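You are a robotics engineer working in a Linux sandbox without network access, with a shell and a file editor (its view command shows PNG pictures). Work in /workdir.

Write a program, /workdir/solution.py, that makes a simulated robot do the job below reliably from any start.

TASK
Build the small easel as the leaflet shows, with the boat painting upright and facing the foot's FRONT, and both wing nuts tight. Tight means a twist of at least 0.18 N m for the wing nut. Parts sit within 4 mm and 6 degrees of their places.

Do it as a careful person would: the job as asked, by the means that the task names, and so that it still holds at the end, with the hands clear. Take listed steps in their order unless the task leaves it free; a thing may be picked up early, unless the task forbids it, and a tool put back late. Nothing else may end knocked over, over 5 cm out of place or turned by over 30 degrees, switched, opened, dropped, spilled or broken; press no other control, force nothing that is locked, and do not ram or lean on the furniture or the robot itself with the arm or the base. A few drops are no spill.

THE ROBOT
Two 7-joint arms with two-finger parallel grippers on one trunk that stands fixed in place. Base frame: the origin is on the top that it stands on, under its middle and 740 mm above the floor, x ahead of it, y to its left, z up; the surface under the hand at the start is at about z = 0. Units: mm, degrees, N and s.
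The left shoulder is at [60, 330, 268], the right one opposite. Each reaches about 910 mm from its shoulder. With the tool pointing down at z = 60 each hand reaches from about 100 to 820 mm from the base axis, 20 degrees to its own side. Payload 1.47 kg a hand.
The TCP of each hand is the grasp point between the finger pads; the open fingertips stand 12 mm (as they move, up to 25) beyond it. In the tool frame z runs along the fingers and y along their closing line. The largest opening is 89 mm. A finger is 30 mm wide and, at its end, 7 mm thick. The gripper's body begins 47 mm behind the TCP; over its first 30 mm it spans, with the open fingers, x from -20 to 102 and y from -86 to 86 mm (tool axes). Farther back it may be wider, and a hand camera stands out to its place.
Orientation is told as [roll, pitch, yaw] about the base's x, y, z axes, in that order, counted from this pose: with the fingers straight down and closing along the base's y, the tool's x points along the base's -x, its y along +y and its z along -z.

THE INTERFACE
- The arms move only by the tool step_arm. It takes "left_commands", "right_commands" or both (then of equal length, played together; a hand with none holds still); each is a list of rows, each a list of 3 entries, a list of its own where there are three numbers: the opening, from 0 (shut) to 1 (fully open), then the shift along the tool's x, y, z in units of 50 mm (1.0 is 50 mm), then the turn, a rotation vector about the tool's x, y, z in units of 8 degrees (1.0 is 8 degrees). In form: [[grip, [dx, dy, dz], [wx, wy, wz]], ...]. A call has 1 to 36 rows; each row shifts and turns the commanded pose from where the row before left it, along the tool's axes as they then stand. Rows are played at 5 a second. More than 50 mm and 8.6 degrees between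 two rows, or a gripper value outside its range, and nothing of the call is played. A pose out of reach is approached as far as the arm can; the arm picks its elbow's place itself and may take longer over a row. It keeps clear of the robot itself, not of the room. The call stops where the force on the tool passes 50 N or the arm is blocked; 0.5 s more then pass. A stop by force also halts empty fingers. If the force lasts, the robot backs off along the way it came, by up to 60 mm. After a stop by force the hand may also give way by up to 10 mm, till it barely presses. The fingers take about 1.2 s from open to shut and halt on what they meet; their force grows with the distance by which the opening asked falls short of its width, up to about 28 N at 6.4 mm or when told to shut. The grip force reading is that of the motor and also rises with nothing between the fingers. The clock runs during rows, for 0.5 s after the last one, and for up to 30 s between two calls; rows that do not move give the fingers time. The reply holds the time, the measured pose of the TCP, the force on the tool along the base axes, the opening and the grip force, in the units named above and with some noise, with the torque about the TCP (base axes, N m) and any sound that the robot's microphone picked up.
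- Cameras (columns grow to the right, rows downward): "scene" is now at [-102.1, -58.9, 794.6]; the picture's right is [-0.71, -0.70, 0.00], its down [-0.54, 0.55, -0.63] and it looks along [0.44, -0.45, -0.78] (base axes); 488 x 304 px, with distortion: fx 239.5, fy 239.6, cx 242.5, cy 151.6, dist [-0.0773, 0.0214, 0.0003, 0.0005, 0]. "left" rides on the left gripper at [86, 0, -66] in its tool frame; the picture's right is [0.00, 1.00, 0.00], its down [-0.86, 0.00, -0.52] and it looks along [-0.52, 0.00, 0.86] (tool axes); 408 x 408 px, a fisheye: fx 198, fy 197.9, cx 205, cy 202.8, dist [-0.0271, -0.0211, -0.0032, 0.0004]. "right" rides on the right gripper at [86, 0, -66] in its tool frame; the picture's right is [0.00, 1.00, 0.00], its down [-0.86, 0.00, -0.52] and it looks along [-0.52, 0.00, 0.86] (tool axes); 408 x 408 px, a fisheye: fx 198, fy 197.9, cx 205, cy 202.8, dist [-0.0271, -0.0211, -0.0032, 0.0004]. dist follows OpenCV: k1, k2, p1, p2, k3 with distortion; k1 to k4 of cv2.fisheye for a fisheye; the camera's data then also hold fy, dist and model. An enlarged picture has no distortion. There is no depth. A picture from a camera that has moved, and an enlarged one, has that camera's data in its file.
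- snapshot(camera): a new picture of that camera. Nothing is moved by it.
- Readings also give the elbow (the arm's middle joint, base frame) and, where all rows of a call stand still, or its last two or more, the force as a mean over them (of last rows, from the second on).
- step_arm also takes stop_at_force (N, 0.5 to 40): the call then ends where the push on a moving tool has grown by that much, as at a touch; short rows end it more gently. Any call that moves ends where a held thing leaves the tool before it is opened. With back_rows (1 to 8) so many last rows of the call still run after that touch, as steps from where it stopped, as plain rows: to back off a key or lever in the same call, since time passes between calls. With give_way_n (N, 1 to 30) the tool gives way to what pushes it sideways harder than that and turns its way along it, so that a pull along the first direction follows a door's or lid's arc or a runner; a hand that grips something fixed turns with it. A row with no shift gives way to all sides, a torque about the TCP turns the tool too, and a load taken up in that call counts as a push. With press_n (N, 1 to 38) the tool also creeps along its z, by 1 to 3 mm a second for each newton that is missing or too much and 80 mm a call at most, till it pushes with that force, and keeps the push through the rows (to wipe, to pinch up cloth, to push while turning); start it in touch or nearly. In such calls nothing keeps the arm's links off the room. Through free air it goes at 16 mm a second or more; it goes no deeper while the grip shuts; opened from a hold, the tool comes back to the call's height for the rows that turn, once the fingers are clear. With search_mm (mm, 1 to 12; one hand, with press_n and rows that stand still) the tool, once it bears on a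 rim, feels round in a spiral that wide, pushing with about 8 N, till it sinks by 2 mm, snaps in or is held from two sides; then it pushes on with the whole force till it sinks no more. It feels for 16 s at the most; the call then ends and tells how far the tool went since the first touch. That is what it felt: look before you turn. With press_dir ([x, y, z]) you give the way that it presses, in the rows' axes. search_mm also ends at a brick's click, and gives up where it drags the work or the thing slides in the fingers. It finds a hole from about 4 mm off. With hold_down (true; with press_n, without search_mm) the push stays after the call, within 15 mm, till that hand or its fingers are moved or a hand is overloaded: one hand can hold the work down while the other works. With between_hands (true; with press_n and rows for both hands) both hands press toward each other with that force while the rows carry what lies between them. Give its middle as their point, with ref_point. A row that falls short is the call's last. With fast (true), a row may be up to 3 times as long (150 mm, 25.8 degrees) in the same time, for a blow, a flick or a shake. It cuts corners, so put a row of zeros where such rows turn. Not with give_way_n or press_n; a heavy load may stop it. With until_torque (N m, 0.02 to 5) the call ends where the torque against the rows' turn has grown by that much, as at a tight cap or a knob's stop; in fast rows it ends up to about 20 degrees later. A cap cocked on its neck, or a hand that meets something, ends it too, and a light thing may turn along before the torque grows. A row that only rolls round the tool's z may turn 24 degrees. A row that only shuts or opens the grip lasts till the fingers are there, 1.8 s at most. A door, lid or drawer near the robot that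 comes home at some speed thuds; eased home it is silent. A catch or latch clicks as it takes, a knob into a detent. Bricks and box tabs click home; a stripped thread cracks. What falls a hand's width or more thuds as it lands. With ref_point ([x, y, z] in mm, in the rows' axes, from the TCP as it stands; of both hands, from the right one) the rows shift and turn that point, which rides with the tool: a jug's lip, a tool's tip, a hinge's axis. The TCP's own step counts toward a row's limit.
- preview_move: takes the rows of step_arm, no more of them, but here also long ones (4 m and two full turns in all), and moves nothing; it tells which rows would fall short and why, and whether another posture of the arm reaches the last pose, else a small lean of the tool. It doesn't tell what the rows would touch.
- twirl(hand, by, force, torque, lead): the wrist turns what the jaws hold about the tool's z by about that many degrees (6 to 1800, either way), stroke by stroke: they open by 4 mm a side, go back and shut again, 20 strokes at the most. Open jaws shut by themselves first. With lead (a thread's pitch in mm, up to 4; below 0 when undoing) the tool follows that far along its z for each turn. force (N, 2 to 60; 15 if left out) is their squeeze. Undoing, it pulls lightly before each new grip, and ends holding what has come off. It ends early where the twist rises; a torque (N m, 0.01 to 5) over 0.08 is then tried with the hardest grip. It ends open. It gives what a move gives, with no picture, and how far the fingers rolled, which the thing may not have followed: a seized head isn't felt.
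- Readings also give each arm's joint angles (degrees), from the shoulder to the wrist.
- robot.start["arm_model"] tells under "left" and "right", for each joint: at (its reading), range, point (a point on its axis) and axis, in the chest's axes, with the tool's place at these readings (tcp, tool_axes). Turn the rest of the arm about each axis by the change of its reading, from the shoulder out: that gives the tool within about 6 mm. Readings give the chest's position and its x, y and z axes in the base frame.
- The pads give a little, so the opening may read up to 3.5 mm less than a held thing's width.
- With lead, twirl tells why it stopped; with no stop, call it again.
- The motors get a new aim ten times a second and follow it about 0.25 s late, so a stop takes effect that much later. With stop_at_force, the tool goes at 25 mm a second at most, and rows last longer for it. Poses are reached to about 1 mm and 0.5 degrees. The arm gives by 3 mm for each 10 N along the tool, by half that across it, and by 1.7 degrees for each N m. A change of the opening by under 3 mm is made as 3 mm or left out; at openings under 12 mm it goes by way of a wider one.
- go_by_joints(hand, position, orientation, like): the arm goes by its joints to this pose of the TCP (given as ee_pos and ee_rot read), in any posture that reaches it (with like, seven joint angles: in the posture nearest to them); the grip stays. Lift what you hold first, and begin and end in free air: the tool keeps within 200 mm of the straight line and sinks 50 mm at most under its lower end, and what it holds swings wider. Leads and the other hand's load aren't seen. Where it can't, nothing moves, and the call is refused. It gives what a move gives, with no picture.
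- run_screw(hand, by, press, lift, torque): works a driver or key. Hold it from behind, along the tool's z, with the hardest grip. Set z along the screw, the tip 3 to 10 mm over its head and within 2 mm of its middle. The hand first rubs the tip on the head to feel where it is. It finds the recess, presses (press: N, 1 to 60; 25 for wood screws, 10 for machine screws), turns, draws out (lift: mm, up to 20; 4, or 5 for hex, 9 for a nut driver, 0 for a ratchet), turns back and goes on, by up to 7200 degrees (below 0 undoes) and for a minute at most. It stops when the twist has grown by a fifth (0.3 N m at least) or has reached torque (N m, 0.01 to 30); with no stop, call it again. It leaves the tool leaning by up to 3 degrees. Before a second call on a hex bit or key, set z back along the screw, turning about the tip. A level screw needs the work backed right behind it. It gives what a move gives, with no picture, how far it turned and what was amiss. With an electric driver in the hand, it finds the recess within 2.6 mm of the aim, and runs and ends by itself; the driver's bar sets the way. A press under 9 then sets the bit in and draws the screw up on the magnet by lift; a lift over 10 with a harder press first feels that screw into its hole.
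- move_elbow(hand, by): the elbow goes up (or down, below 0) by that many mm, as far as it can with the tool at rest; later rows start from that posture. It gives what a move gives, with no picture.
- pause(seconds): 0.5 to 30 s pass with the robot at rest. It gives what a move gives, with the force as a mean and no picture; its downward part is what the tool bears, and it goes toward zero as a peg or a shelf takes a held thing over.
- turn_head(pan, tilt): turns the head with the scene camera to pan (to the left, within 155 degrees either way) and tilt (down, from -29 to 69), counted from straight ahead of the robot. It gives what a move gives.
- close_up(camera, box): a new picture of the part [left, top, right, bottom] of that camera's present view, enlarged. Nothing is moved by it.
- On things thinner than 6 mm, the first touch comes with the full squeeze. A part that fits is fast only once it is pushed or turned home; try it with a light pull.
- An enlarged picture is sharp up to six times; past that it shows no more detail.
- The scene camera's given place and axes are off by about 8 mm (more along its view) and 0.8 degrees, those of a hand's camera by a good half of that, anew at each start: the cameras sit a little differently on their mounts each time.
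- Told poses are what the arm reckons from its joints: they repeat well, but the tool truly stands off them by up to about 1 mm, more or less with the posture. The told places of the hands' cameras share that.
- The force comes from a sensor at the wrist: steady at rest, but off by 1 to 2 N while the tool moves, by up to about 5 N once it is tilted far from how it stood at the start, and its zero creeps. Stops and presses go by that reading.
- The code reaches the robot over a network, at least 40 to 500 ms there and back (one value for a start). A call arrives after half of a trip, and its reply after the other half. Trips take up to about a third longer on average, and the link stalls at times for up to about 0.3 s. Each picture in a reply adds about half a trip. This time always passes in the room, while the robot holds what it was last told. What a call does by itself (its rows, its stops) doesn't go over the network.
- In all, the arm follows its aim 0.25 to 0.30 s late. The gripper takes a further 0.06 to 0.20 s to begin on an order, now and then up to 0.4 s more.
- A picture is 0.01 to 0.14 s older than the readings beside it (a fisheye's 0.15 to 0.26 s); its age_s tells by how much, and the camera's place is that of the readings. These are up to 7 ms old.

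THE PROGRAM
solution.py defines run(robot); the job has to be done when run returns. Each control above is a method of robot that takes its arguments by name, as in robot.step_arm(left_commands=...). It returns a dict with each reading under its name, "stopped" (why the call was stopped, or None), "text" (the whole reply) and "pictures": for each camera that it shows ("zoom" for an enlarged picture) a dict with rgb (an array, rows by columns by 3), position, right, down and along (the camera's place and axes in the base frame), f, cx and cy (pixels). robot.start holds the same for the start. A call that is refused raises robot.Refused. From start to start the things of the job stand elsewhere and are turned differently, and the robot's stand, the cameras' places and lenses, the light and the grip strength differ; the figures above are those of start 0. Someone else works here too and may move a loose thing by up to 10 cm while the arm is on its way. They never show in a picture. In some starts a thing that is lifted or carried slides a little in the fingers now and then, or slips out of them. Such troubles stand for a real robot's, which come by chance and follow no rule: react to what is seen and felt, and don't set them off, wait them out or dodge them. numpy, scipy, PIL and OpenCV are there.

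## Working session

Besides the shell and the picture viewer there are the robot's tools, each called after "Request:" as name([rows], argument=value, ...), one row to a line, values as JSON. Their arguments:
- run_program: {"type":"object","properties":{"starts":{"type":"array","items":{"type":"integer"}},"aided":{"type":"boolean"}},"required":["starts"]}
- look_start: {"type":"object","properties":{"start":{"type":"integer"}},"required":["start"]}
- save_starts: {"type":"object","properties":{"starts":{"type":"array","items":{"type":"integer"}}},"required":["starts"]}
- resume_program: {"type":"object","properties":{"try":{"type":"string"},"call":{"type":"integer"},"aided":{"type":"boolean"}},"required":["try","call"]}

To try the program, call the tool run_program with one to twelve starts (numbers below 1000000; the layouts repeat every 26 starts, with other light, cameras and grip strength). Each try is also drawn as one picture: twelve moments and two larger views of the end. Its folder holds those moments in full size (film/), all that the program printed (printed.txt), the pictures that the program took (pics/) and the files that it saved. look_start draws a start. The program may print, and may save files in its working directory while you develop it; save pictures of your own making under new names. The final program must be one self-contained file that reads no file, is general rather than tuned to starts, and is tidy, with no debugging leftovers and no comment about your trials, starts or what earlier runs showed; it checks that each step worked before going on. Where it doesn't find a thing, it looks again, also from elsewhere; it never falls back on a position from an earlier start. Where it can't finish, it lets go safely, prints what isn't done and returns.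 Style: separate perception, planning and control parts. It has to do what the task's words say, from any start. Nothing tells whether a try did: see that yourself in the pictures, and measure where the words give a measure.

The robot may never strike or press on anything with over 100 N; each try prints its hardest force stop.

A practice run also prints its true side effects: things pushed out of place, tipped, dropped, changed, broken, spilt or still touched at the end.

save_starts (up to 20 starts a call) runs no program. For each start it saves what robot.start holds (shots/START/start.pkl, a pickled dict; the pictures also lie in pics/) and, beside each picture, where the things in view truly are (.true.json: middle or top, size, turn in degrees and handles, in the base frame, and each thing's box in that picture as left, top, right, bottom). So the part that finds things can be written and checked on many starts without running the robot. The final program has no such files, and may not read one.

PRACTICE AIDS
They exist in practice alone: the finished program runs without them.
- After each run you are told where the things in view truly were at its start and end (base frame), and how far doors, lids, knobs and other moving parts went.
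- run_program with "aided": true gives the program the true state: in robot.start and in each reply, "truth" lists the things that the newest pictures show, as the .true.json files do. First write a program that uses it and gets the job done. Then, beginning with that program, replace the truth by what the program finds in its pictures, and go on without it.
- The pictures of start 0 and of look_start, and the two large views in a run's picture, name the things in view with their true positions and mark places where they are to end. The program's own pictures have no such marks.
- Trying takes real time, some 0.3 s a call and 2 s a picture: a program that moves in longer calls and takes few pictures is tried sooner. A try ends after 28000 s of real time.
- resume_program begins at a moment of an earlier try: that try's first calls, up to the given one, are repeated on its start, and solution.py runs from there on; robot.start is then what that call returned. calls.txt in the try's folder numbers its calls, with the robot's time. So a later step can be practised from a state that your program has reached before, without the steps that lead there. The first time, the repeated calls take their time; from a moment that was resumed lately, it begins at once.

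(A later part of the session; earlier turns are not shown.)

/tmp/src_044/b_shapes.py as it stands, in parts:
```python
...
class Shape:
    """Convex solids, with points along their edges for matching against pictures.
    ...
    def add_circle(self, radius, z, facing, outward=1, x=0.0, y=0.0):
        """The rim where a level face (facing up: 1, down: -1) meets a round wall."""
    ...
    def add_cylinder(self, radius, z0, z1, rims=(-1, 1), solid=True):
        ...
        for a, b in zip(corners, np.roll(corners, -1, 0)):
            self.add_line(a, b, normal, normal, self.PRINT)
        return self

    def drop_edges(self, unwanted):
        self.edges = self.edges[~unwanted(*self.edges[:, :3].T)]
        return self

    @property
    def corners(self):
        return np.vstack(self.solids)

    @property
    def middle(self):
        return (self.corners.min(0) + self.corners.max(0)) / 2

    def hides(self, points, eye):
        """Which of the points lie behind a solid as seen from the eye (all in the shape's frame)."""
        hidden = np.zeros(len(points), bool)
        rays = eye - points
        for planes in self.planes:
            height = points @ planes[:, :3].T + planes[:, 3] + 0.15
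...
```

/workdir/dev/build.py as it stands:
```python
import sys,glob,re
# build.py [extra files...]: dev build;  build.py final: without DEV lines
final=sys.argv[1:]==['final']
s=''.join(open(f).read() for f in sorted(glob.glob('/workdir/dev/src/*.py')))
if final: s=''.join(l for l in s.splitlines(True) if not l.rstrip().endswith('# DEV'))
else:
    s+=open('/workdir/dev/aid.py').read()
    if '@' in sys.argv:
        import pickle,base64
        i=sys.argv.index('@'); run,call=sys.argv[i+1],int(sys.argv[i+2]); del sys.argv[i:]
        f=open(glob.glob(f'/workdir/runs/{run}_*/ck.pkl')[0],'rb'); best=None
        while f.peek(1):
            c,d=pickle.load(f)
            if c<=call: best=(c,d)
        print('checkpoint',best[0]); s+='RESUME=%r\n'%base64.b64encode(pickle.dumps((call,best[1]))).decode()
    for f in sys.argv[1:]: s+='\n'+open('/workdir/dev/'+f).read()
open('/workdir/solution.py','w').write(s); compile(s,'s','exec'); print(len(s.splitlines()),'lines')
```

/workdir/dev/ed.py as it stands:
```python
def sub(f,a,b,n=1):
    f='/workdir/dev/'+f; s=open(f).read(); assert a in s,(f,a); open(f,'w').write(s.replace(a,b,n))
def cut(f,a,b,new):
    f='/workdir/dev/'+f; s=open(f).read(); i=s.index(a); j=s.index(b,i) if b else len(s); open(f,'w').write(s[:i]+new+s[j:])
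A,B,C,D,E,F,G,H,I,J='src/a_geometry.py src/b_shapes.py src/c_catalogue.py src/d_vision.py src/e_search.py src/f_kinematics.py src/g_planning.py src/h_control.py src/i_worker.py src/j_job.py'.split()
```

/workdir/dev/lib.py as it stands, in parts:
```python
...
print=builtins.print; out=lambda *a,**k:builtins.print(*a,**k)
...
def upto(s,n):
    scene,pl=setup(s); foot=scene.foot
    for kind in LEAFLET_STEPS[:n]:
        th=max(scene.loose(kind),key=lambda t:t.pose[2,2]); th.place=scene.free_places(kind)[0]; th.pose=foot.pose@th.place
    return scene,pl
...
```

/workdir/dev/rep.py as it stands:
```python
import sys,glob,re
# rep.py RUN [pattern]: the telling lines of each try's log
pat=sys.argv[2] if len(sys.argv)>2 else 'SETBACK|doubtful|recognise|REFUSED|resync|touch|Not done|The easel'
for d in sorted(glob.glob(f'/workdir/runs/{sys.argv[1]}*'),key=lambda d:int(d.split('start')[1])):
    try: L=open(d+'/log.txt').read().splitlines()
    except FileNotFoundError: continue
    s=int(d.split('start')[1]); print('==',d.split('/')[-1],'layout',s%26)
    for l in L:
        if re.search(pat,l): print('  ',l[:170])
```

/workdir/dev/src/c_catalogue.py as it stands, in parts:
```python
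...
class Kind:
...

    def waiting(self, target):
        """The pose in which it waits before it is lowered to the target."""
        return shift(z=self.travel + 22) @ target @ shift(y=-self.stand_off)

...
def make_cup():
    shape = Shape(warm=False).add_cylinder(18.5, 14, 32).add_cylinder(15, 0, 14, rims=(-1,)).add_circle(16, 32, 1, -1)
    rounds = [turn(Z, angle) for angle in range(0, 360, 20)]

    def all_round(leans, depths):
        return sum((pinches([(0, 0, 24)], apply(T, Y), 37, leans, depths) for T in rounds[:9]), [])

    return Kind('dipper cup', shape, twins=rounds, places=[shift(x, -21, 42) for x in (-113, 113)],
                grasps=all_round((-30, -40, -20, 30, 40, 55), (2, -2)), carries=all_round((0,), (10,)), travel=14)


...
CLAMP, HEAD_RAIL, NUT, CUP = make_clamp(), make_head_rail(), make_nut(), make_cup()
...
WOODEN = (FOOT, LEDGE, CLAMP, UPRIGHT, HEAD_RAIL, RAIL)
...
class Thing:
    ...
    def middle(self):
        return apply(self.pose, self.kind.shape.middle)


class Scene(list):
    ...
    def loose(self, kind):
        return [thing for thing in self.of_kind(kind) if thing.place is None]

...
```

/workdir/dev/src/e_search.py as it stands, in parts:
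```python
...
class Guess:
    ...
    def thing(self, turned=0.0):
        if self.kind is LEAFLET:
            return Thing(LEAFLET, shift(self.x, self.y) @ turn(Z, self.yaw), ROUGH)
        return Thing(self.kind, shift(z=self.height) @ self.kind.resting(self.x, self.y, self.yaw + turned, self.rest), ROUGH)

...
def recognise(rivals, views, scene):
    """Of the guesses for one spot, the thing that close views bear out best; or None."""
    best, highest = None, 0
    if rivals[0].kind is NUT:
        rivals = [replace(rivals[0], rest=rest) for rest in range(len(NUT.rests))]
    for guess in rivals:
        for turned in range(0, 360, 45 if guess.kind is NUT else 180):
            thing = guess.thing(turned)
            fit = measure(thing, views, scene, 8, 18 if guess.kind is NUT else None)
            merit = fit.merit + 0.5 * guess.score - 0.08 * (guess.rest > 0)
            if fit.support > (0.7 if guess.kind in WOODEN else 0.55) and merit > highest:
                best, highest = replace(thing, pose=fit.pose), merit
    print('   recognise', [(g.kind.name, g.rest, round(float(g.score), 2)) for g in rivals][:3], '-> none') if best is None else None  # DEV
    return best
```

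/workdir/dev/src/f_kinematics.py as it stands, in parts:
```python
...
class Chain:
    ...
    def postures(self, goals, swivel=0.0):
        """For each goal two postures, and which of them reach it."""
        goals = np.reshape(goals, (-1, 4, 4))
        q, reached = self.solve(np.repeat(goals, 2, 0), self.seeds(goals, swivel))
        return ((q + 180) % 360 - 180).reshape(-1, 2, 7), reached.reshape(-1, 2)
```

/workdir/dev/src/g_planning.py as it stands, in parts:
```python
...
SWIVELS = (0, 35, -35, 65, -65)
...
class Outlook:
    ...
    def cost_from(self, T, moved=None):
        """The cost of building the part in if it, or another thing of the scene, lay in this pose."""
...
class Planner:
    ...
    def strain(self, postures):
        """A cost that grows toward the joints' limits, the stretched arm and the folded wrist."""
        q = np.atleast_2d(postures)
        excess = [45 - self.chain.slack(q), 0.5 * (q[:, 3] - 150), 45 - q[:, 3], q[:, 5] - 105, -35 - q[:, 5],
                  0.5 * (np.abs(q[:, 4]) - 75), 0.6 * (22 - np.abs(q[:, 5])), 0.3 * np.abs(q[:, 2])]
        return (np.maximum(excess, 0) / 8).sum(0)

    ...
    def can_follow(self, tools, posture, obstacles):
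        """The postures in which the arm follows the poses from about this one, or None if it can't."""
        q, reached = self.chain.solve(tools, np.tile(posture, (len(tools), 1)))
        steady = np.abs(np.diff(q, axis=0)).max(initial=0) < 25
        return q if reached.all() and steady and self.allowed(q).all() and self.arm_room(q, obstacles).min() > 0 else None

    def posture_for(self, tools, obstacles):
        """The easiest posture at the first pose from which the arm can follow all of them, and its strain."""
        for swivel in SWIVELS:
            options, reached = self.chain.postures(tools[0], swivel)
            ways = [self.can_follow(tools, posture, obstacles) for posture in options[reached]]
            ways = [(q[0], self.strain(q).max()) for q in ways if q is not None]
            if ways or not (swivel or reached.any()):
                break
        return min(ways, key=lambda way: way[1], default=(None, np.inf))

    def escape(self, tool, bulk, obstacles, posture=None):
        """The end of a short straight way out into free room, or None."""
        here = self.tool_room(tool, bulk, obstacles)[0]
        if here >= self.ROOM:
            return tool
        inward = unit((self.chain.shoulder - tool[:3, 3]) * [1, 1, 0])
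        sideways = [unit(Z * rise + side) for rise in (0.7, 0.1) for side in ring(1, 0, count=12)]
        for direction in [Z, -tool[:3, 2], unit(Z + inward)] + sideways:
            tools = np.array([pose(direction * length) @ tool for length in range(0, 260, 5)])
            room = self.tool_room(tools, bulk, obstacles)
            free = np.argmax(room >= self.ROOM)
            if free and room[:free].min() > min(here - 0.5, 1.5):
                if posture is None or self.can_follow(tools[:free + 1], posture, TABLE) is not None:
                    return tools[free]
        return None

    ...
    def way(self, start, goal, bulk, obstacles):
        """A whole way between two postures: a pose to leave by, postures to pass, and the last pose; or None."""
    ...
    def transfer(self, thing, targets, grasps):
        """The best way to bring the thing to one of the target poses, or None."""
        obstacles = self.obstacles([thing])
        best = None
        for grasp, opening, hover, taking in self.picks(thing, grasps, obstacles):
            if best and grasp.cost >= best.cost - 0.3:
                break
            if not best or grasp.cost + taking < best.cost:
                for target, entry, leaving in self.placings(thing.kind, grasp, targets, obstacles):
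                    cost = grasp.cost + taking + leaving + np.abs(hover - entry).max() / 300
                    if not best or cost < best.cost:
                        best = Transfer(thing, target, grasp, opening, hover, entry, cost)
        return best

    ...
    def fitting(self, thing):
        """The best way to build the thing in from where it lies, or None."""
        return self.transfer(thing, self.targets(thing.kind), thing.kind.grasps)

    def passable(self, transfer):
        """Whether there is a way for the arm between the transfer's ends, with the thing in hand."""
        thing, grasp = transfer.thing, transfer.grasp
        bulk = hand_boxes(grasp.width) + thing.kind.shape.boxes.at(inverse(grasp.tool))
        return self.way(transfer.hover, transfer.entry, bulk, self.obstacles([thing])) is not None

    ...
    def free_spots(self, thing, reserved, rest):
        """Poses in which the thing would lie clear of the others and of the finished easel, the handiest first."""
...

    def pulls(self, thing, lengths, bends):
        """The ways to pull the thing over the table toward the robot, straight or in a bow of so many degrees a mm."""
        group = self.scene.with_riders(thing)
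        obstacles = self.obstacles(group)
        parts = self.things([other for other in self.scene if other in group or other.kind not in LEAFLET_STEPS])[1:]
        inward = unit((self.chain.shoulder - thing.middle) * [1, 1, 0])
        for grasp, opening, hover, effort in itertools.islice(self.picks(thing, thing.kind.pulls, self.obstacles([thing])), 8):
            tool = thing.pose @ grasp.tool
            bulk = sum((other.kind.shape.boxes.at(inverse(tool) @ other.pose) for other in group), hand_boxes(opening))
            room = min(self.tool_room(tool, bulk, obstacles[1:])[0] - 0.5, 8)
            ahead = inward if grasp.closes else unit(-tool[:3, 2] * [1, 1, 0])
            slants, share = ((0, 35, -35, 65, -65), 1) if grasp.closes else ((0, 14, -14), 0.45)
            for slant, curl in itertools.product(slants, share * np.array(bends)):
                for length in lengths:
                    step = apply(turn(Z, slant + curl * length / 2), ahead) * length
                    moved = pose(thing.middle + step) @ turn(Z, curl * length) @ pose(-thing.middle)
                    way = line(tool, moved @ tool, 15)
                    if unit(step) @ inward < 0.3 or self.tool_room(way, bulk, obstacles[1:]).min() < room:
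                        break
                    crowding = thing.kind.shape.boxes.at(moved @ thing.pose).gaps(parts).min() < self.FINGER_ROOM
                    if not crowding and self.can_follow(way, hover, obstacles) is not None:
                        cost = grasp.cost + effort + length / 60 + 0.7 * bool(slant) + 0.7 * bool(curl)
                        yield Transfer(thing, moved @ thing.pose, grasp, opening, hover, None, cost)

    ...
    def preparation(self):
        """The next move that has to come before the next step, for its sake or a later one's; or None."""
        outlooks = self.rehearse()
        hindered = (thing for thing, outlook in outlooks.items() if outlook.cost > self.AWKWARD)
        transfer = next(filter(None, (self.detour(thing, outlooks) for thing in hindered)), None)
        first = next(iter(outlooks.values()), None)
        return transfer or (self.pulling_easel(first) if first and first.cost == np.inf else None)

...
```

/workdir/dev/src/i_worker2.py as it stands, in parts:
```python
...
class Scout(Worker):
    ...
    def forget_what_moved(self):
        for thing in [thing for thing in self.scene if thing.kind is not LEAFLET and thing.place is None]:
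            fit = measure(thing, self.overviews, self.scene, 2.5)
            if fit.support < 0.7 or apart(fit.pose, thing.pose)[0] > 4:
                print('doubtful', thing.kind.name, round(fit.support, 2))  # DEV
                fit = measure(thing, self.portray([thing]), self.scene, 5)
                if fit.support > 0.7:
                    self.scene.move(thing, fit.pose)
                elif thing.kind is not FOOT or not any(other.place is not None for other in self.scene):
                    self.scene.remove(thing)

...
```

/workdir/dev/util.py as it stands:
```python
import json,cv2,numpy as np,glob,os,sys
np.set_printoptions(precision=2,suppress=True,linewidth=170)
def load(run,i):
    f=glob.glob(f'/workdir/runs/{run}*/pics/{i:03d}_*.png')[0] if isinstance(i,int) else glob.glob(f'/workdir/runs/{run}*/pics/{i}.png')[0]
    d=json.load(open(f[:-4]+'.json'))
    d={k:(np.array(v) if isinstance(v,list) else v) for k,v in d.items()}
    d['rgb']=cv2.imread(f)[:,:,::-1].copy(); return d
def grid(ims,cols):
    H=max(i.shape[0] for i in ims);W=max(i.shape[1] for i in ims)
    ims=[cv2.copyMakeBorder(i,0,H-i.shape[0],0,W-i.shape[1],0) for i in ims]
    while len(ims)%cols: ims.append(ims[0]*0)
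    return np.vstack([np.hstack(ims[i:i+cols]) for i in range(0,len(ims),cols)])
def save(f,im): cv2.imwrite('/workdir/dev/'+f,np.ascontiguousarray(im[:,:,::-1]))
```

```bash
cd /workdir/dev && python - <<'E'
from ed import *
cut(G,"        for swivel in SWIVELS:\n            options","    def escape","""        best = None, np.inf
        for swivel in SWIVELS:
            options, reached = self.chain.postures(tools[0], swivel)
            ways = [self.can_follow(tools, posture, obstacles) for posture in options[reached]]
            best = min([best] + [(q[0], self.strain(q).max()) for q in ways if q is not None], key=lambda way: way[1])
            if best[1] < self.AWKWARD or not (swivel or reached.any()):
                break
        return best

""")
cut(G,"        best = None\n        for spot in self.free_spots","    def pulls(","""        best, least = None, np.inf
        for spot in self.free_spots(thing, reserved, int(overturned)) if grasps else ():
            onward = 0 if overturned else outlook.cost_from(spot)
            transfer = self.transfer(thing, [spot @ twin for twin in kind.twins], grasps) if onward < min(cost, least) else None
            if transfer and onward + transfer.cost / 2 < least and self.passable(transfer):
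                best, least = transfer, onward + transfer.cost / 2 - 0.7
                if least < 2.3:
                    break
        return best

""")
E
python - <<'E'
from lib import *
for s in (0,1,4,6,7,12,15,16,17):
    scene,pl=upto(s,7); t0=time.time()
    for n in range(3):
        p=pl.preparation()
        if p is None: break
        print(s,p.thing.kind.name,p.thing.middle.round(),p.target[:3,3].round(),round(p.cost,1),p.hover.round(),p.entry.round(),round(time.time()-t0)); p.thing.pose=p.target
    print('   ',[round(pl.fitting(t).cost,1) if pl.fitting(t) else None for t in scene.loose(NUT)])
E
```

```text
0 wing nut [ 590. -140.    8.] [ 500. -150.    0.] 2.8 [ 20.  29.   0. 103.   0.  48.  13.] [ 45.  33.   0. 109. -52.  79. 145.] 5
    [np.float64(0.9), np.float64(0.8)]
1 wing nut [259.  84.   9.] [275.  75.   0.] 3.4 [ 65.  11.   0. 129.   0.  39. -68.] [  45.   47.    0.   82.   30.  101. -153.] 4
    [np.float64(0.3), np.float64(0.5)]
4 wing nut [377.  98.   8.] [400.  50.   0.] 6.0 [  54.   22.    0.  114.   -0.   44. -158.] [  31.   54.    0.   70.   35.  103. -146.] 9
    [np.float64(0.6), np.float64(0.5)]
6 wing nut [296.  26.   9.] [300.  75.   0.] 5.2 [ 56.   6.   0. 137.   0.  37. 101.] [ 32.  32.   0. 147. -59. -57.   2.] 5
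6 wing nut [386.  94.   9.] [375.  50.   0.] 2.5 [ 52.  23.   0. 112.   0.  45.  80.] [ 73.  29.   0. 115. -61.  71. 143.] 10
    [np.float64(0.3), np.float64(0.3)]
7 wing nut [320.  44.   8.] [300.  75.   0.] 2.9 [  56.   10.    0.  132.   -0.   38. -128.] [  37.   22.    0.  127.   69.   65. -145.] 4
    [np.float64(0.6), np.float64(0.7)]
12 wing nut [265. -31.   9.] [325.  50.   0.] 5.5 [ 56.  -4.   0. 149.  -0.  35. -49.] [  28.   65.   35.   58.   -6.  117. -149.] 4
12 wing nut [408.  62.   9.] [425.  25.   0.] 6.9 [ 81.  25. -35. 116.  20.  45. 157.] [ 65.  38.   0.  99. -51.  82. 142.] 12
    [np.float64(0.2), np.float64(0.3)]
15 wing nut [350.  32.   9.] [325.  75.   0.] 3.1 [ 51.  13.   0. 128.   0.  40.  38.] [  37.   44.    0.   88.   39.   94. -147.] 5
    [np.float64(0.3), np.float64(0.4)]
16 wing nut [355. -59.   9.] [ 550. -125.    0.] 8.2 [107.   1. -65. 144.   2.  36. 161.] [ 43.  41.   0.  95. -52.  81. 140.] 9
16 wing nut [442.  -7.   8.] [425. -25.   0.] 3.0 [ 40.  19.   0. 119.  -0.  42.  -9.] [  20.   41.    0.   93.   40.   91. -147.] 15
    [np.float64(0.4), np.float64(0.4)]
17 wing nut [438.  94.   9.] [375.  25.   0.] 3.0 [ 49.  29.   0. 103.  -0.  48. -84.] [  31.   47.    0.   83.   34.   99. -150.] 6
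    [np.float64(0.4), np.float64(0.4)]
```

```bash
cd /workdir/runs/045_start132 && grep -n "dipper" log.txt | cut -c1-120; python - <<'E'
import cv2,numpy as np,glob,re
ns=[int(m) for m in re.findall(r'#(\d+) dipper',open('log.txt').read())]
def f(n):
    im=cv2.imread(glob.glob(f'n{n:03d}_*.jpg')[0]); 
    h=im.shape[0]; im=im[:,-h:] if im.shape[1]>1.3*h else im
    return cv2.resize(im,(500,500))
cv2.imwrite('/tmp/a.png',np.vstack([np.hstack([f(n) for n in ns[:3]]),np.hstack([f(n) for n in ns[3:6]])]))
E
```

```text
180:[672] plan dipper cup 1.0 1.43 59 [ 78.  15.   0. 125. -50.  35. -78.] [ 48.  -4.   0. 142. -37.  55. -53.]
181:[679] sight#58 dipper cup sup 0.87 n 269 [ 0.53  0.55 -0.13  0.   -0.   -0.25]
182:[685] sight#59 dipper cup sup 0.93 n 147 [ 0.15  0.21  0.26 -0.01 -0.01  0.11]
186:[700] hold#61 dipper cup sup 0.77 n 112 [ 0.05  0.36 -0.25  0.17  0.02 -0.01]
190:[707] hold#62 dipper cup sup 0.68 n 107 [ 0.21  0.27 -0.03  0.09 -0.03 -0.01]
191:[712] sight#63 dipper cup sup 0.94 n 234 [ 0.45  1.1  -0.05  0.    0.    0.09]
193:[712] plan dipper cup 1.0 1.58 59 [ 61.  -3.   0. 143.  21.  65.  27.] [-1. 36.  0. 83. 16. 86. 29.]
194:[717] sight#64 dipper cup sup 0.78 n 259 [-0.42  0.14  0.12 -0.01  0.01 -0.16]
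195:[723] sight#65 dipper cup sup 0.90 n 143 [-0.92 -0.62  0.07 -0.01  0.03 -0.54]
199:[740] hold#67 dipper cup sup 0.82 n 119 [-0.07  0.1   0.05 -0.12 -0.   -0.  ]
202:[745] hold#68 dipper cup sup 0.69 n 107 [ 0.02 -0.05 -0.04 -0.07 -0.06  0.  ]
203:[750] sight#69 dipper cup sup 0.85 n 218 [ 0.72  0.51  0.08  0.01  0.   -0.1 ]
213:final dipper cup 8 0.71 522 [ 0.7 -1.  -1.1  0.   0.  -0. ] False
214:final dipper cup 8 0.73 521 [-0.5 -1.3 -0.6  0.1 -0.1 -0. ] False
```

View /tmp/a.png

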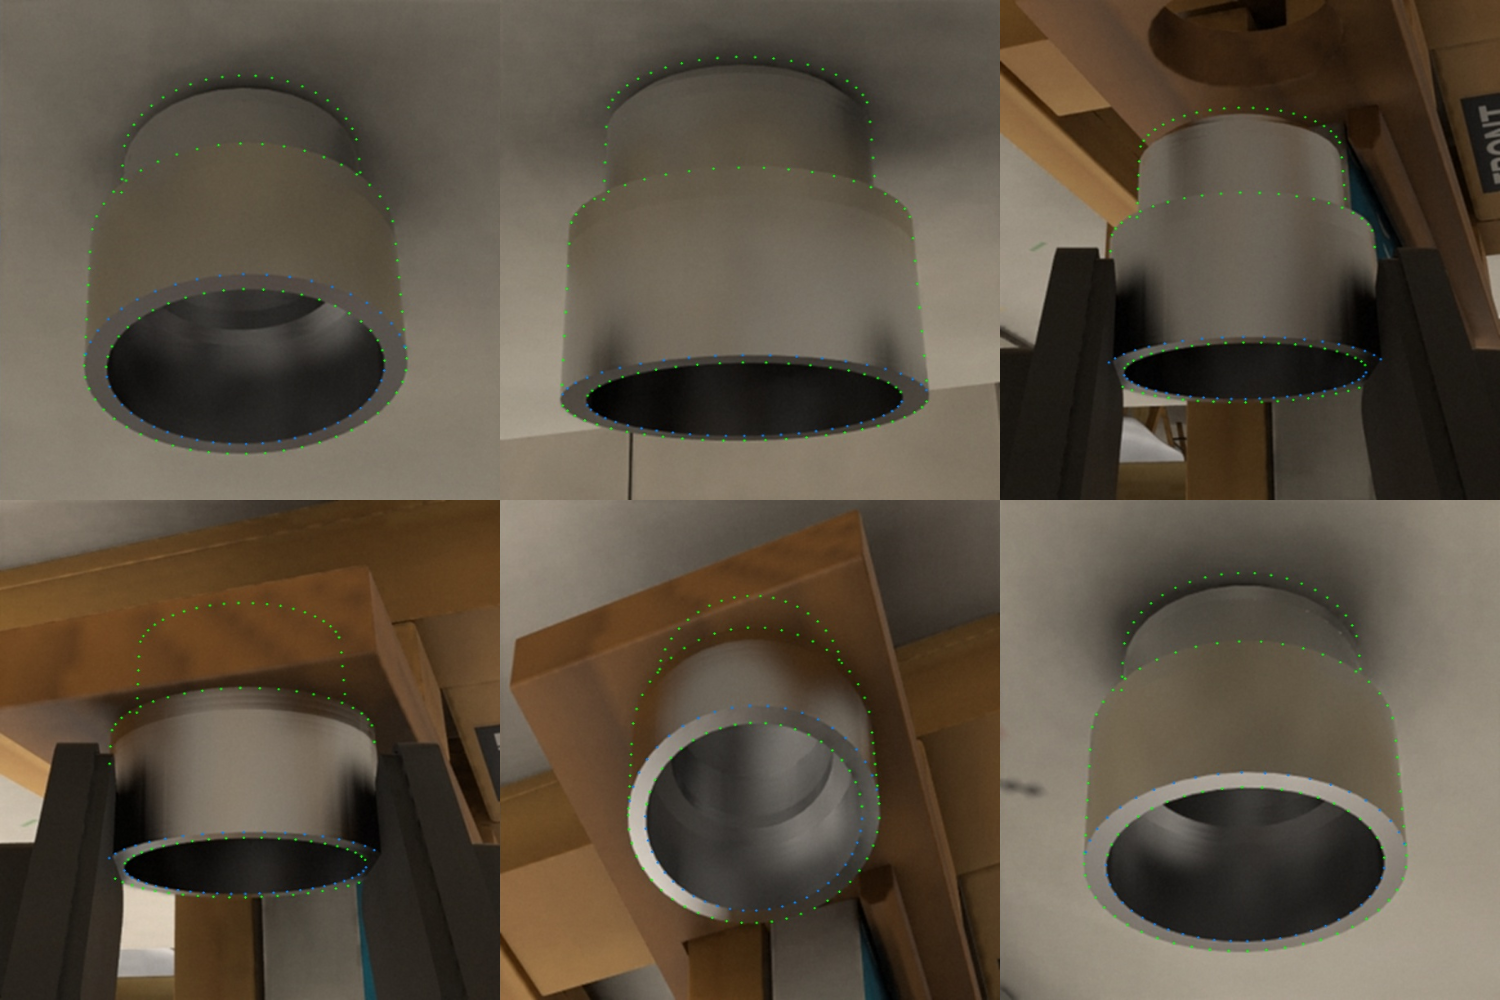

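```bash
cd /workdir/dev && python - <<'E'
from ed import *
S='src/i_worker2.py'
sub(C,"    shape = Shape(warm=False).add_cylinder(18.5, 14, 32).add_cylinder(15, 0, 14, rims=(-1,)).add_circle(16, 32, 1, -1)\n","    shape = Shape(warm=False).add_cylinder(18.5, 14, 32).add_circle(16, 32, 1, -1)\n    shape.add_cylinder(15, 1.3, 14, rims=()).add_cylinder(13.8, 0, 1.3, rims=(-1,))\n")
sub(C,"""    def waiting(self, target):""","""    @property
    def least_support(self):
        \"\"\"How much of its outline must show; more of a thing of wood than of a pale or shiny one.\"\"\"
        return 0.7 if self in WOODEN else 0.55

    def waiting(self, target):""")
sub(E,"fit.support > (0.7 if guess.kind in WOODEN else 0.55)","fit.support > guess.kind.least_support")
sub(S,"if fit.support < 0.7 or apart","if fit.support < thing.kind.least_support or apart")
sub(S,"if fit.support > 0.7:","if fit.support > thing.kind.least_support:")
E
grep -n -A14 "def add_cylinder" src/b_shapes.py; python build.py
```

```text
140:    def add_cylinder(self, radius, z0, z1, rims=(-1, 1), solid=True):
141-        sides = ring(1, 0, count=24)
142-        half = turn(Z, 7.5)
143-        for side in sides:
144-            self.add_line(side * radius + Z * z0, side * radius + Z * z1,
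145-                          apply(half, side), apply(inverse(half), side), self.ROUND)
146-        for facing in rims:
147-            self.add_circle(radius, z1 if facing > 0 else z0, facing)
148-        return self.add_solid(np.vstack([ring(radius, z, count=12) for z in (z0, z1)])) if solid else self
149-
150-    def add_hull(self, corners):
151-        hull = ConvexHull(corners)
152-        normals = hull.equations[:, :3]
153-        for face, neighbours in enumerate(hull.neighbors):
154-            for k, other in enumerate(neighbours):
2486 lines
```

Request:
run_program(starts=[136,137,138,139,140,141,156,161])

```text
start 136: the program ran to its end; ended at 1680 s after 1080 calls; force stops 0; side effects: none; picture: runs/046_start136/film.png
truly, at the start (base frame, mm): easel foot middle [566.0, -290.0, 22.0], turned 128.0 degrees; notched back rail middle [521.0, -124.0, 13.0], turned -128.0 degrees; easel upright middle [685.0, -357.0, 7.0], turned 135.0 degrees; dipper cup middle [129.0, -125.0, 16.0], turned 137.0 degrees; easel upright middle [753.0, -435.0, 7.0], turned 121.0 degrees; dipper cup middle [205.0, -42.0, 16.0], turned -99.0 degrees; easel ledge middle [832.0, -495.0, 11.0], turned 41.0 degrees; small boat painting middle [318.0, -175.0, 68.0], turned 147.0 degrees; canvas clamp middle [486.0, -75.0, 11.0], turned -136.0 degrees; head rail middle [446.0, -5.0, 6.0], turned -152.0 degrees; wing nut middle [386.0, 94.0, 9.0], turned 62.0 degrees; wing nut middle [296.0, 26.0, 9.0], turned 45.0 degrees; leaflet middle [468.0, -502.0, 133.0], turned 133.0 degrees; canvas holder middle [318.0, -175.0, 15.0], turned 147.0 degrees
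truly, at the end (base frame, mm): easel foot middle [567.0, -291.0, 22.0], turned 127.0 degrees; notched back rail middle [523.0, -324.0, 17.0], turned 127.0 degrees; easel upright middle [529.0, -233.0, 125.0], turned -54.0 degrees; dipper cup middle [651.0, -369.0, 58.0], turned -26.0 degrees; easel upright middle [613.0, -344.0, 125.0], turned -55.0 degrees; dipper cup middle [515.0, -188.0, 58.0], turned -86.0 degrees; easel ledge middle [581.0, -281.0, 55.0], turned 127.0 degrees; small boat painting middle [584.0, -279.0, 116.0], turned 127.0 degrees; canvas clamp middle [577.0, -283.0, 179.0], turned 127.0 degrees; head rail middle [571.0, -287.0, 227.0], turned 128.0 degrees; wing nut middle [529.0, -233.0, 243.0], turned 76.0 degrees; wing nut middle [613.0, -343.0, 243.0], turned -123.0 degrees; leaflet middle [468.0, -502.0, 133.0], turned 133.0 degrees
[346] Setback: the upright does not go down into its place.
[352] Setback: the hand met something.
[654] Setback: the wing nut has gone from between the fingers.
[945] Setback: the dipper cup is not between the fingers.
[1080] The easel is built, and both wing nuts are tight.

start 137: the program ran to its end; ended at 1422 s after 864 calls; force stops 0; side effects: none; picture: runs/046_start137/film.png
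truly, at the start (base frame, mm): easel foot middle [551.0, -260.0, 22.0], turned 136.0 degrees; notched back rail middle [394.0, -6.0, 13.0], turned -127.0 degrees; easel upright middle [698.0, -296.0, 7.0], turned 136.0 degrees; dipper cup middle [499.0, 0.0, 16.0], turned -67.0 degrees; easel upright middle [720.0, -377.0, 7.0], turned 148.0 degrees; dipper cup middle [471.0, -362.0, 16.0], turned -11.0 degrees; easel ledge middle [732.0, -517.0, 11.0], turned -125.0 degrees; small boat painting middle [296.0, -157.0, 68.0], turned 163.0 degrees; canvas clamp middle [666.0, -135.0, 11.0], turned -48.0 degrees; head rail middle [482.0, -157.0, 6.0], turned -133.0 degrees; wing nut middle [396.0, 84.0, 11.0], turned -171.0 degrees; wing nut middle [320.0, 44.0, 9.0], turned -86.0 degrees; leaflet middle [370.0, -564.0, 133.0], turned 129.0 degrees; canvas holder middle [296.0, -157.0, 15.0], turned 163.0 degrees
truly, at the end (base frame, mm): easel foot middle [537.0, -311.0, 22.0], turned 135.0 degrees; notched back rail middle [499.0, -350.0, 17.0], turned 135.0 degrees; easel upright middle [590.0, -357.0, 125.0], turned -47.0 degrees; dipper cup middle [471.0, -216.0, 58.0], turned -113.0 degrees; easel upright middle [491.0, -258.0, 125.0], turned 134.0 degrees; dipper cup middle [631.0, -376.0, 58.0], turned 5.0 degrees; easel ledge middle [549.0, -298.0, 55.0], turned 135.0 degrees; small boat painting middle [552.0, -296.0, 116.0], turned 135.0 degrees; canvas clamp middle [547.0, -301.0, 179.0], turned 135.0 degrees; head rail middle [541.0, -308.0, 227.0], turned 135.0 degrees; wing nut middle [590.0, -357.0, 243.0], turned -118.0 degrees; wing nut middle [491.0, -258.0, 243.0], turned 63.0 degrees; leaflet middle [370.0, -564.0, 133.0], turned 129.0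 degrees
[191] Setback: the foot is not where it was.
[864] The easel is built, and both wing nuts are tight.

start 138: the program ran to its end; ended at 1239 s after 787 calls; force stops 0; side effects: none; picture: runs/046_start138/film.png
truly, at the start (base frame, mm): easel foot middle [575.0, -326.0, 22.0], turned 151.0 degrees; notched back rail middle [183.0, -9.0, 13.0], turned 150.0 degrees; easel upright middle [717.0, -394.0, 7.0], turned 137.0 degrees; dipper cup middle [129.0, -133.0, 16.0], turned 98.0 degrees; easel upright middle [731.0, -464.0, 7.0], turned 129.0 degrees; dipper cup middle [254.0, -152.0, 16.0], turned 127.0 degrees; easel ledge middle [829.0, -564.0, 11.0], turned 38.0 degrees; small boat painting middle [341.0, -256.0, 68.0], turned 129.0 degrees; canvas clamp middle [481.0, -163.0, 11.0], turned -134.0 degrees; head rail middle [388.0, -91.0, 6.0], turned -123.0 degrees; wing nut middle [287.0, 8.0, 11.0], turned -133.0 degrees; wing nut middle [364.0, -23.0, 11.0], turned -157.0 degrees; leaflet middle [382.0, -531.0, 133.0], turned 133.0 degrees; canvas holder middle [341.0, -256.0, 15.0], turned 129.0 degrees
truly, at the end (base frame, mm): easel foot middle [574.0, -326.0, 22.0], turned 150.0 degrees; notched back rail middle [545.0, -373.0, 17.0], turned 150.0 degrees; easel upright middle [516.0, -286.0, 125.0], turned 148.0 degrees; dipper cup middle [486.0, -249.0, 58.0], turned 132.0 degrees; easel upright middle [636.0, -357.0, 125.0], turned -31.0 degrees; dipper cup middle [682.0, -365.0, 58.0], turned 12.0 degrees; easel ledge middle [582.0, -310.0, 55.0], turned 149.0 degrees; small boat painting middle [584.0, -307.0, 116.0], turned 150.0 degrees; canvas clamp middle [581.0, -314.0, 179.0], turned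 149.0 degrees; head rail middle [576.0, -323.0, 227.0], turned 150.0 degrees; wing nut middle [636.0, -357.0, 243.0], turned -122.0 degrees; wing nut middle [516.0, -287.0, 243.0], turned -119.0 degrees; leaflet middle [382.0, -531.0, 133.0], turned 133.0 degrees
[787] The easel is built, and both wing nuts are tight.

start 139: the program ran to its end; ended at 1127 s after 777 calls; force stops 0; side effects: none; picture: runs/046_start139/film.png
truly, at the start (base frame, mm): easel foot middle [599.0, -232.0, 22.0], turned 158.0 degrees; notched back rail middle [421.0, 5.0, 13.0], turned -136.0 degrees; easel upright middle [676.0, -383.0, 7.0], turned 137.0 degrees; dipper cup middle [303.0, 71.0, 16.0], turned 40.0 degrees; easel upright middle [736.0, -395.0, 7.0], turned 135.0 degrees; dipper cup middle [99.0, -89.0, 16.0], turned 17.0 degrees; easel ledge middle [784.0, -510.0, 11.0], turned -110.0 degrees; small boat painting middle [296.0, -165.0, 68.0], turned 104.0 degrees; canvas clamp middle [487.0, -91.0, 11.0], turned -127.0 degrees; head rail middle [432.0, -37.0, 6.0], turned -135.0 degrees; wing nut middle [418.0, 86.0, 11.0], turned -133.0 degrees; wing nut middle [231.0, -20.0, 11.0], turned -121.0 degrees; leaflet middle [406.0, -508.0, 133.0], turned 130.0 degrees; canvas holder middle [296.0, -165.0, 15.0], turned 104.0 degrees
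truly, at the end (base frame, mm): easel foot middle [564.0, -238.0, 22.0], turned 155.0 degrees; notched back rail middle [541.0, -288.0, 17.0], turned 155.0 degrees; easel upright middle [503.0, -204.0, 125.0], turned -27.0 degrees; dipper cup middle [471.0, -172.0, 58.0], turned 47.0 degrees; easel upright middle [629.0, -263.0, 125.0], turned -26.0 degrees; dipper cup middle [676.0, -269.0, 58.0], turned -88.0 degrees; easel ledge middle [572.0, -223.0, 55.0], turned 155.0 degrees; small boat painting middle [574.0, -220.0, 116.0], turned 155.0 degrees; canvas clamp middle [570.0, -226.0, 179.0], turned 155.0 degrees; head rail middle [566.0, -235.0, 227.0], turned 156.0 degrees; wing nut middle [629.0, -263.0, 243.0], turned -114.0 degrees; wing nut middle [503.0, -205.0, 243.0], turned -113.0 degrees; leaflet middle [406.0, -508.0, 133.0], turned 130.0 degrees
[777] The easel is built, and both wing nuts are tight.

start 140: the program ran to its end; ended at 1375 s after 844 calls; force stops 0; side effects: none; picture: runs/046_start140/film.png
truly, at the start (base frame, mm): easel foot middle [597.0, -270.0, 22.0], turned 137.0 degrees; notched back rail middle [426.0, 33.0, 13.0], turned -136.0 degrees; easel upright middle [682.0, -361.0, 7.0], turned 133.0 degrees; dipper cup middle [194.0, -61.0, 16.0], turned -174.0 degrees; easel upright middle [746.0, -374.0, 7.0], turned 137.0 degrees; dipper cup middle [289.0, 148.0, 16.0], turned -172.0 degrees; easel ledge middle [817.0, -467.0, 11.0], turned -113.0 degrees; small boat painting middle [287.0, -175.0, 68.0], turned 127.0 degrees; canvas clamp middle [473.0, -144.0, 11.0], turned -142.0 degrees; head rail middle [451.0, -46.0, 6.0], turned -149.0 degrees; wing nut middle [342.0, 110.0,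 11.0], turned -122.0 degrees; wing nut middle [314.0, 33.0, 11.0], turned -103.0 degrees; leaflet middle [433.0, -497.0, 133.0], turned 131.0 degrees; canvas holder middle [287.0, -175.0, 15.0], turned 127.0 degrees
truly, at the end (base frame, mm): easel foot middle [598.0, -272.0, 22.0], turned 137.0 degrees; notched back rail middle [560.0, -312.0, 17.0], turned 137.0 degrees; easel upright middle [550.0, -221.0, 125.0], turned -44.0 degrees; dipper cup middle [694.0, -336.0, 58.0], turned 72.0 degrees; easel upright middle [652.0, -317.0, 125.0], turned -45.0 degrees; dipper cup middle [530.0, -179.0, 58.0], turned 105.0 degrees; easel ledge middle [610.0, -260.0, 55.0], turned 137.0 degrees; small boat painting middle [612.0, -257.0, 116.0], turned 137.0 degrees; canvas clamp middle [607.0, -262.0, 179.0], turned 137.0 degrees; head rail middle [601.0, -268.0, 227.0], turned 137.0 degrees; wing nut middle [651.0, -317.0, 243.0], turned -115.0 degrees; wing nut middle [550.0, -221.0, 243.0], turned -116.0 degrees; leaflet middle [433.0, -497.0, 133.0], turned 131.0 degrees
[159] Setback: the back rail is not where it was.
[844] The easel is built, and both wing nuts are tight.

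start 141: the program ran to its end; ended at 1665 s after 1014 calls; force stops 0; side effects: none; picture: runs/046_start141/film.png
truly, at the start (base frame, mm): easel foot middle [617.0, -346.0, 22.0], turned 121.0 degrees; notched back rail middle [284.0, -128.0, 13.0], turned 118.0 degrees; easel upright middle [676.0, -510.0, 7.0], turned 135.0 degrees; dipper cup middle [174.0, -156.0, 16.0], turned 54.0 degrees; easel upright middle [785.0, -509.0, 7.0], turned 136.0 degrees; dipper cup middle [181.0, -391.0, 16.0], turned 154.0 degrees; easel ledge middle [762.0, -663.0, 11.0], turned -135.0 degrees; small boat painting middle [389.0, -380.0, 68.0], turned 135.0 degrees; canvas clamp middle [511.0, -209.0, 11.0], turned -144.0 degrees; head rail middle [457.0, -148.0, 6.0], turned -146.0 degrees; wing nut middle [422.0, -100.0, 11.0], turned -120.0 degrees; wing nut middle [388.0, -30.0, 11.0], turned -96.0 degrees; canvas holder middle [389.0, -380.0, 15.0], turned 135.0 degrees; leaflet middle [367.0, -670.0, 133.0], turned 142.0 degrees
truly, at the end (base frame, mm): easel foot middle [618.0, -346.0, 22.0], turned 120.0 degrees; notched back rail middle [571.0, -374.0, 17.0], turned 120.0 degrees; easel upright middle [587.0, -284.0, 125.0], turned -61.0 degrees; dipper cup middle [579.0, -237.0, 58.0], turned 75.0 degrees; easel upright middle [658.0, -404.0, 125.0], turned -60.0 degrees; dipper cup middle [692.0, -434.0, 58.0], turned 88.0 degrees; easel ledge middle [633.0, -337.0, 55.0], turned 120.0 degrees; small boat painting middle [637.0, -335.0, 116.0], turned 120.0 degrees; canvas clamp middle [630.0, -339.0, 179.0], turned 120.0 degrees; head rail middle [621.0, -344.0, 227.0], turned 121.0 degrees; wing nut middle [587.0, -284.0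, 243.0], turned -112.0 degrees; wing nut middle [657.0, -404.0, 243.0], turned -133.0 degrees; leaflet middle [367.0, -670.0, 133.0], turned 142.0 degrees; canvas holder middle [389.0, -380.0, 15.0], turned 135.0 degrees
[352] Setback: the upright does not go down into its place.
[546] Setback: the fingers met something over the canvas clamp.
[1014] The easel is built, and both wing nuts are tight.

start 156: the program ran to its end; ended at 995 s after 558 calls; force stops 0; side effects: none; picture: runs/046_start156/film.png
truly, at the start (base frame, mm): easel foot middle [441.0, -492.0, 22.0], turned 25.0 degrees; notched back rail middle [219.0, -142.0, 13.0], turned -179.0 degrees; easel upright middle [452.0, -644.0, 7.0], turned 94.0 degrees; dipper cup middle [225.0, -65.0, 16.0], turned 47.0 degrees; easel upright middle [368.0, -701.0, 7.0], turned 92.0 degrees; dipper cup middle [219.0, -243.0, 16.0], turned 154.0 degrees; easel ledge middle [424.0, -778.0, 11.0], turned -3.0 degrees; small boat painting middle [331.0, -249.0, 68.0], turned 95.0 degrees; canvas clamp middle [512.0, -327.0, 11.0], turned -177.0 degrees; head rail middle [493.0, -247.0, 6.0], turned 176.0 degrees; wing nut middle [590.0, -140.0, 9.0], turned 97.0 degrees; wing nut middle [497.0, -73.0, 11.0], turned 175.0 degrees; canvas holder middle [331.0, -249.0, 15.0], turned 95.0 degrees; leaflet middle [78.0, -636.0, 133.0], turned 84.0 degrees
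truly, at the end (base frame, mm): easel foot middle [441.0, -492.0, 22.0], turned 25.0 degrees; notched back rail middle [219.0, -142.0, 13.0], turned -179.0 degrees; easel upright middle [452.0, -644.0, 7.0], turned 94.0 degrees; dipper cup middle [225.0, -65.0, 16.0], turned 47.0 degrees; easel upright middle [368.0, -701.0, 7.0], turned 92.0 degrees; dipper cup middle [219.0, -243.0, 16.0], turned 154.0 degrees; easel ledge middle [424.0, -778.0, 11.0], turned -3.0 degrees; small boat painting middle [331.0, -249.0, 68.0], turned 95.0 degrees; canvas clamp middle [512.0, -327.0, 11.0], turned -177.0 degrees; head rail middle [493.0, -247.0, 6.0], turned 176.0 degrees; wing nut middle [590.0, -140.0, 9.0], turned 97.0 degrees; wing nut middle [497.0, -73.0, 11.0], turned 175.0 degrees
[129] Setback: not in sight: leaflet.
[212] Setback: not in sight: leaflet.
[308] Setback: not in sight: leaflet.
[353] Setback: not in sight: leaflet.
[398] Setback: not in sight: leaflet.
[448] Setback: not in sight: leaflet.
[505] Setback: not in sight: leaflet.
[558] Setback: not in sight: leaflet.
[558] Not done: the back rail is not fitted; the upright is not fitted; the upright is not fitted; the ledge is not fitted; the painting is not fitted; the canvas clamp is not fitted; the head rail is not fitted; the wing nut is not fitted; the wing nut is not fitted; the dipper cup is not fitted; the dipper cup is not fitted.

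start 161: the program ran to its end; ended at 1163 s after 767 calls; force stops 0; side effects: none; picture: runs/046_start161/film.png
truly, at the start (base frame, mm): easel foot middle [629.0, -244.0, 22.0], turned -167.0 degrees; notched back rail middle [465.0, -4.0, 13.0], turned -131.0 degrees; easel upright middle [674.0, -458.0, 7.0], turned 136.0 degrees; dipper cup middle [290.0, -34.0, 16.0], turned 116.0 degrees; easel upright middle [788.0, -421.0, 7.0], turned 134.0 degrees; dipper cup middle [341.0, 98.0, 16.0], turned -28.0 degrees; easel ledge middle [830.0, -541.0, 11.0], turned 24.0 degrees; small boat painting middle [375.0, -197.0, 68.0], turned 120.0 degrees; canvas clamp middle [527.0, -125.0, 11.0], turned -135.0 degrees; head rail middle [493.0, -80.0, 6.0], turned -138.0 degrees; wing nut middle [437.0, 66.0, 11.0], turned -172.0 degrees; wing nut middle [348.0, -77.0, 11.0], turned -105.0 degrees; leaflet middle [442.0, -596.0, 133.0], turned 139.0 degrees; canvas holder middle [375.0, -197.0, 15.0], turned 120.0 degrees
truly, at the end (base frame, mm): easel foot middle [593.0, -255.0, 22.0], turned -144.0 degrees; notched back rail middle [625.0, -299.0, 17.0], turned -145.0 degrees; easel upright middle [647.0, -210.0, 125.0], turned -147.0 degrees; dipper cup middle [488.0, -304.0, 58.0], turned 70.0 degrees; easel upright middle [533.0, -292.0, 125.0], turned -146.0 degrees; dipper cup middle [673.0, -171.0, 58.0], turned -36.0 degrees; easel ledge middle [582.0, -240.0, 55.0], turned -144.0 degrees; small boat painting middle [581.0, -237.0, 116.0], turned -144.0 degrees; canvas clamp middle [585.0, -244.0, 179.0], turned -144.0 degrees; head rail middle [589.0, -250.0, 227.0], turned -144.0 degrees; wing nut middle [647.0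, -210.0, 243.0], turned -96.0 degrees; wing nut middle [534.0, -292.0, 243.0], turned -93.0 degrees; canvas holder middle [375.0, -197.0, 15.0], turned 120.0 degrees
[767] The easel is built, and both wing nuts are tight.
```

```bash
cd /workdir/dev; python rep.py 046 'SETBACK|doubtful|REFUSED|touch|hub|Not done|move |put |pulled|SLID.*( -?[3-9]\.| -?[1-9][0-9]\.)' | cut -c1-150
```

```text
== 046_start136 layout 6
   [110] move ledge False 3.89 [-21.  64.   0.  49.  32.  57. 103.]
   [134] put [ 0.16 -0.17 -0.59 -0.22  0.11 -0.15] [0.9 0.1 0.2]
   [139] move wing nut False 4.52 [ 56.   6.   0. 137.   0.  37. 100.]
   [162] put [ 0.11 -0.94  3.84 32.05 -0.06  0.02] [ 0.1 -0.3  1.1]
   [167] move wing nut False 2.48 [ 52.  23.   0. 112.  -0.  45.  80.]
   [192] put [ 0.85 -1.53  3.11 31.79  0.03 -0.06] [ 0.  -0.5  0.9]
   [225] SLID#16 back rail sup 1.00 n 57 [ 0.67 -0.15  2.54 -0.03 -3.07  0.15]
   [346] SETBACK the upright does not go down into its place None [ 594.3 -359.1  150. ] 20.0
   [352] SETBACK the hand met something stopped in row 3 (right hand): the held thing left the tool; the commanded pose is now the measured one [ 749.
   [549] SLID#45 painting sup 0.98 n 100 [-0.14  0.24  7.46  0.12  0.06 -0.03]
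   [654] SETBACK the wing nut has gone from between the fingers None [300.6  24.8  36.4] 26.0
   doubtful wing nut 0.0
   [845] SLID#74 wing nut sup 1.00 n 67 [-1.86 -0.58  3.13 -0.18  0.14  0.08]
   [945] SETBACK the dipper cup is not between the fingers stopped in row 4 (right hand): the held thing left the tool; the commanded pose is now the 
== 046_start137 layout 7
   [105] move head rail False 3.16 [ 22.  10.   0. 131.   0.  39. -24.]
   [131] put [-0.35 -0.06 -0.15 -0.1   0.13  0.18] [ 0.4 -0.1  0. ]
   [136] move wing nut False 3.68 [  56.   10.    0.  132.    0.   38. -129.]
   [160] put [ 0.38 -1.5   3.42 31.83  0.04  0.11] [ 0.5 -0.2  1. ]
   [191] SETBACK the foot is not where it was None [ 513.9 -298.8   82.7] 15.8
   [198] put [-0.9   0.27 -0.    0.1  -0.01  0.04] [0.7 0.2 0.8]
   doubtful foot 0.15
   [224] move dipper cup False 0.14 [-19.   5.   0. 136.  40.  50.  53.]
   [247] put [ 0.34 -0.52  0.01 -0.08  0.14 -0.16] [0.  0.5 0.4]
== 046_start138 layout 8
   [107] move ledge True 4.89 [-16.  63.   0.  60. -74.  30.  95.]
   [121] pulled None [ 1.8 -1.9  8.9] 88.8
   [126] move ledge False 2.26 [-22.  58.   0.  60.  33.  51. -78.]
   [148] SLID#6 ledge sup 0.89 n 226 [ 0.77  0.27  5.57 -0.05 -5.86  0.07]
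   [152] put [-0.47 -0.57  0.64 -0.05 -0.14 -0.07] [-0.2 -1.6  0.1]
   [268] SLID#23 upright sup 0.98 n 126 [-0.17  0.32  0.05  0.12 -4.38  0.  ]
   [347] SLID#36 painting sup 0.93 n 77 [ 3.18 -0.4   1.48 -0.08  0.18  0.04]
== 046_start139 layout 9
   [120] touch 0.9 [0.4 0.1 0.5]
   [223] move ledge True 2.55 [-14.  56.   0.  69.  -7.  26.  11.]
   [238] pulled None [ 0.1  1.1 -0.9] 88.8
   [696] move foot True 0.95 [ -3.  28.   0. 105.   7.  46. 104.]
   [713] pulled None [1.3 0.6 0.5] 32.3
== 046_start140 layout 10
   [123] move canvas clamp False 0.17 [ 24.  10.   0. 131.  -0.  39. -14.]
   [148] put [-0.32  0.43  2.7  -0.08  0.12 -0.07] [ 0.  -0.2  0.5]
   [159] SETBACK the back rail is not where it was None [426.3  32.6  84.3] 48.3
   doubtful back rail 0.03
   [311] move ledge True 2.5 [-10.  63.   0.  55. -12.  33.  21.]
   [327] pulled None [ 2.1 -0.5  3. ] 88.8
   [446] SLID#44 canvas clamp sup 1.00 n 96 [ 1.15  0.57  6.5   0.   -0.14  0.  ]
   [527] SLID#57 wing nut sup 1.00 n 93 [-0.13 -0.05  4.85 -0.03  0.3   0.01]
== 046_start141 layout 11
   [109] move ledge True 2.01 [-24.  67.   0.  48. -17.  38.  32.]
   [123] pulled None [ 0.8 -1.3  2.8] 88.8
   [128] move ledge False 3.59 [-34.  69.   0.  38.  32.  68.  94.]
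   [153] put [ 0.08 -0.36 -0.07  0.15  0.03  0.17] [-0.8 -0.1 -0.7]
   REFUSED [-22.  14.   0. 112. -61.  -6. -98.] [ -18.    7.    0.  119. -118.  -37.  -94.]
   [352] SETBACK the upright does not go down into its place None [ 565.6 -300.1  148.8] 20.0
   REFUSED [ -18.   11.   -1.  126. -106.  -33. -111.] [ -21.   -6.   -0.  142.  -62.  -12. -114.]
   REFUSED [ -21.   -6.   -0.  142.  -62.  -12. -114.] [ -23.  -24.    0.  159.  -19.    9. -118.]
   [366] put [-0.22  2.32  0.26  0.15  0.    0.15] [-1.8  0.5  3.6]
   [546] touch 13.0 [-0.9 -1.1  0.6]
   [546] SETBACK the fingers met something over the canvas clamp stopped in row 2 (right hand): the force on the tool changed by as much as was asked;
   doubtful canvas clamp 0.22
== 046_start156 layout 0
   [129] SETBACK not in sight: leaflet None [369.1 161.8 349. ] 88.8
   doubtful back rail 0.94
   doubtful wing nut 0.0
   doubtful dipper cup 0.56
   doubtful dipper cup 0.65
   [212] SETBACK not in sight: leaflet None [380.4 157.5 349.3] 88.8
   doubtful head rail 0.97
   doubtful foot 0.91
   doubtful dipper cup 0.61
   doubtful dipper cup 0.63
   doubtful holder 0.7
   doubtful painting 0.8
   doubtful wing nut 0.14
   [308] SETBACK not in sight: leaflet None [380.9 157.6 349.3] 88.8
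   [353] SETBACK not in sight: leaflet None [381.2 157.2 348.7] 88.8
   [398] SETBACK not in sight: leaflet None [381.7 156.2 349. ] 88.8
   [448] SETBACK not in sight: leaflet None [380.1 157.  348.8] 88.8
   doubtful head rail 0.97
   doubtful back rail 0.8
   doubtful dipper cup 0.5
   [505] SETBACK not in sight: leaflet None [381.6 156.  348.7] 88.8
   doubtful dipper cup 0.52
   [558] SETBACK not in sight: leaflet None [380.2 157.6 348.9] 88.8
   Not done: the back rail is not fitted; the upright is not fitted; the upright is not fitted; the ledge is not fitted; the painting is not fitted; t
== 046_start161 layout 5
   [104] move ledge False 2.34 [-20.  63.   0.  52.  29.  46. 120.]
   [129] put [-0.36 -0.76 -0.23 -0.06  0.03 -0.03] [0.2 0.  0.4]
   [692] move foot True 1.65 [-0. 47.  0. 71.  5. 63. 74.]
   [708] pulled None [-0.1  2.3 -0.6] 32.0
```

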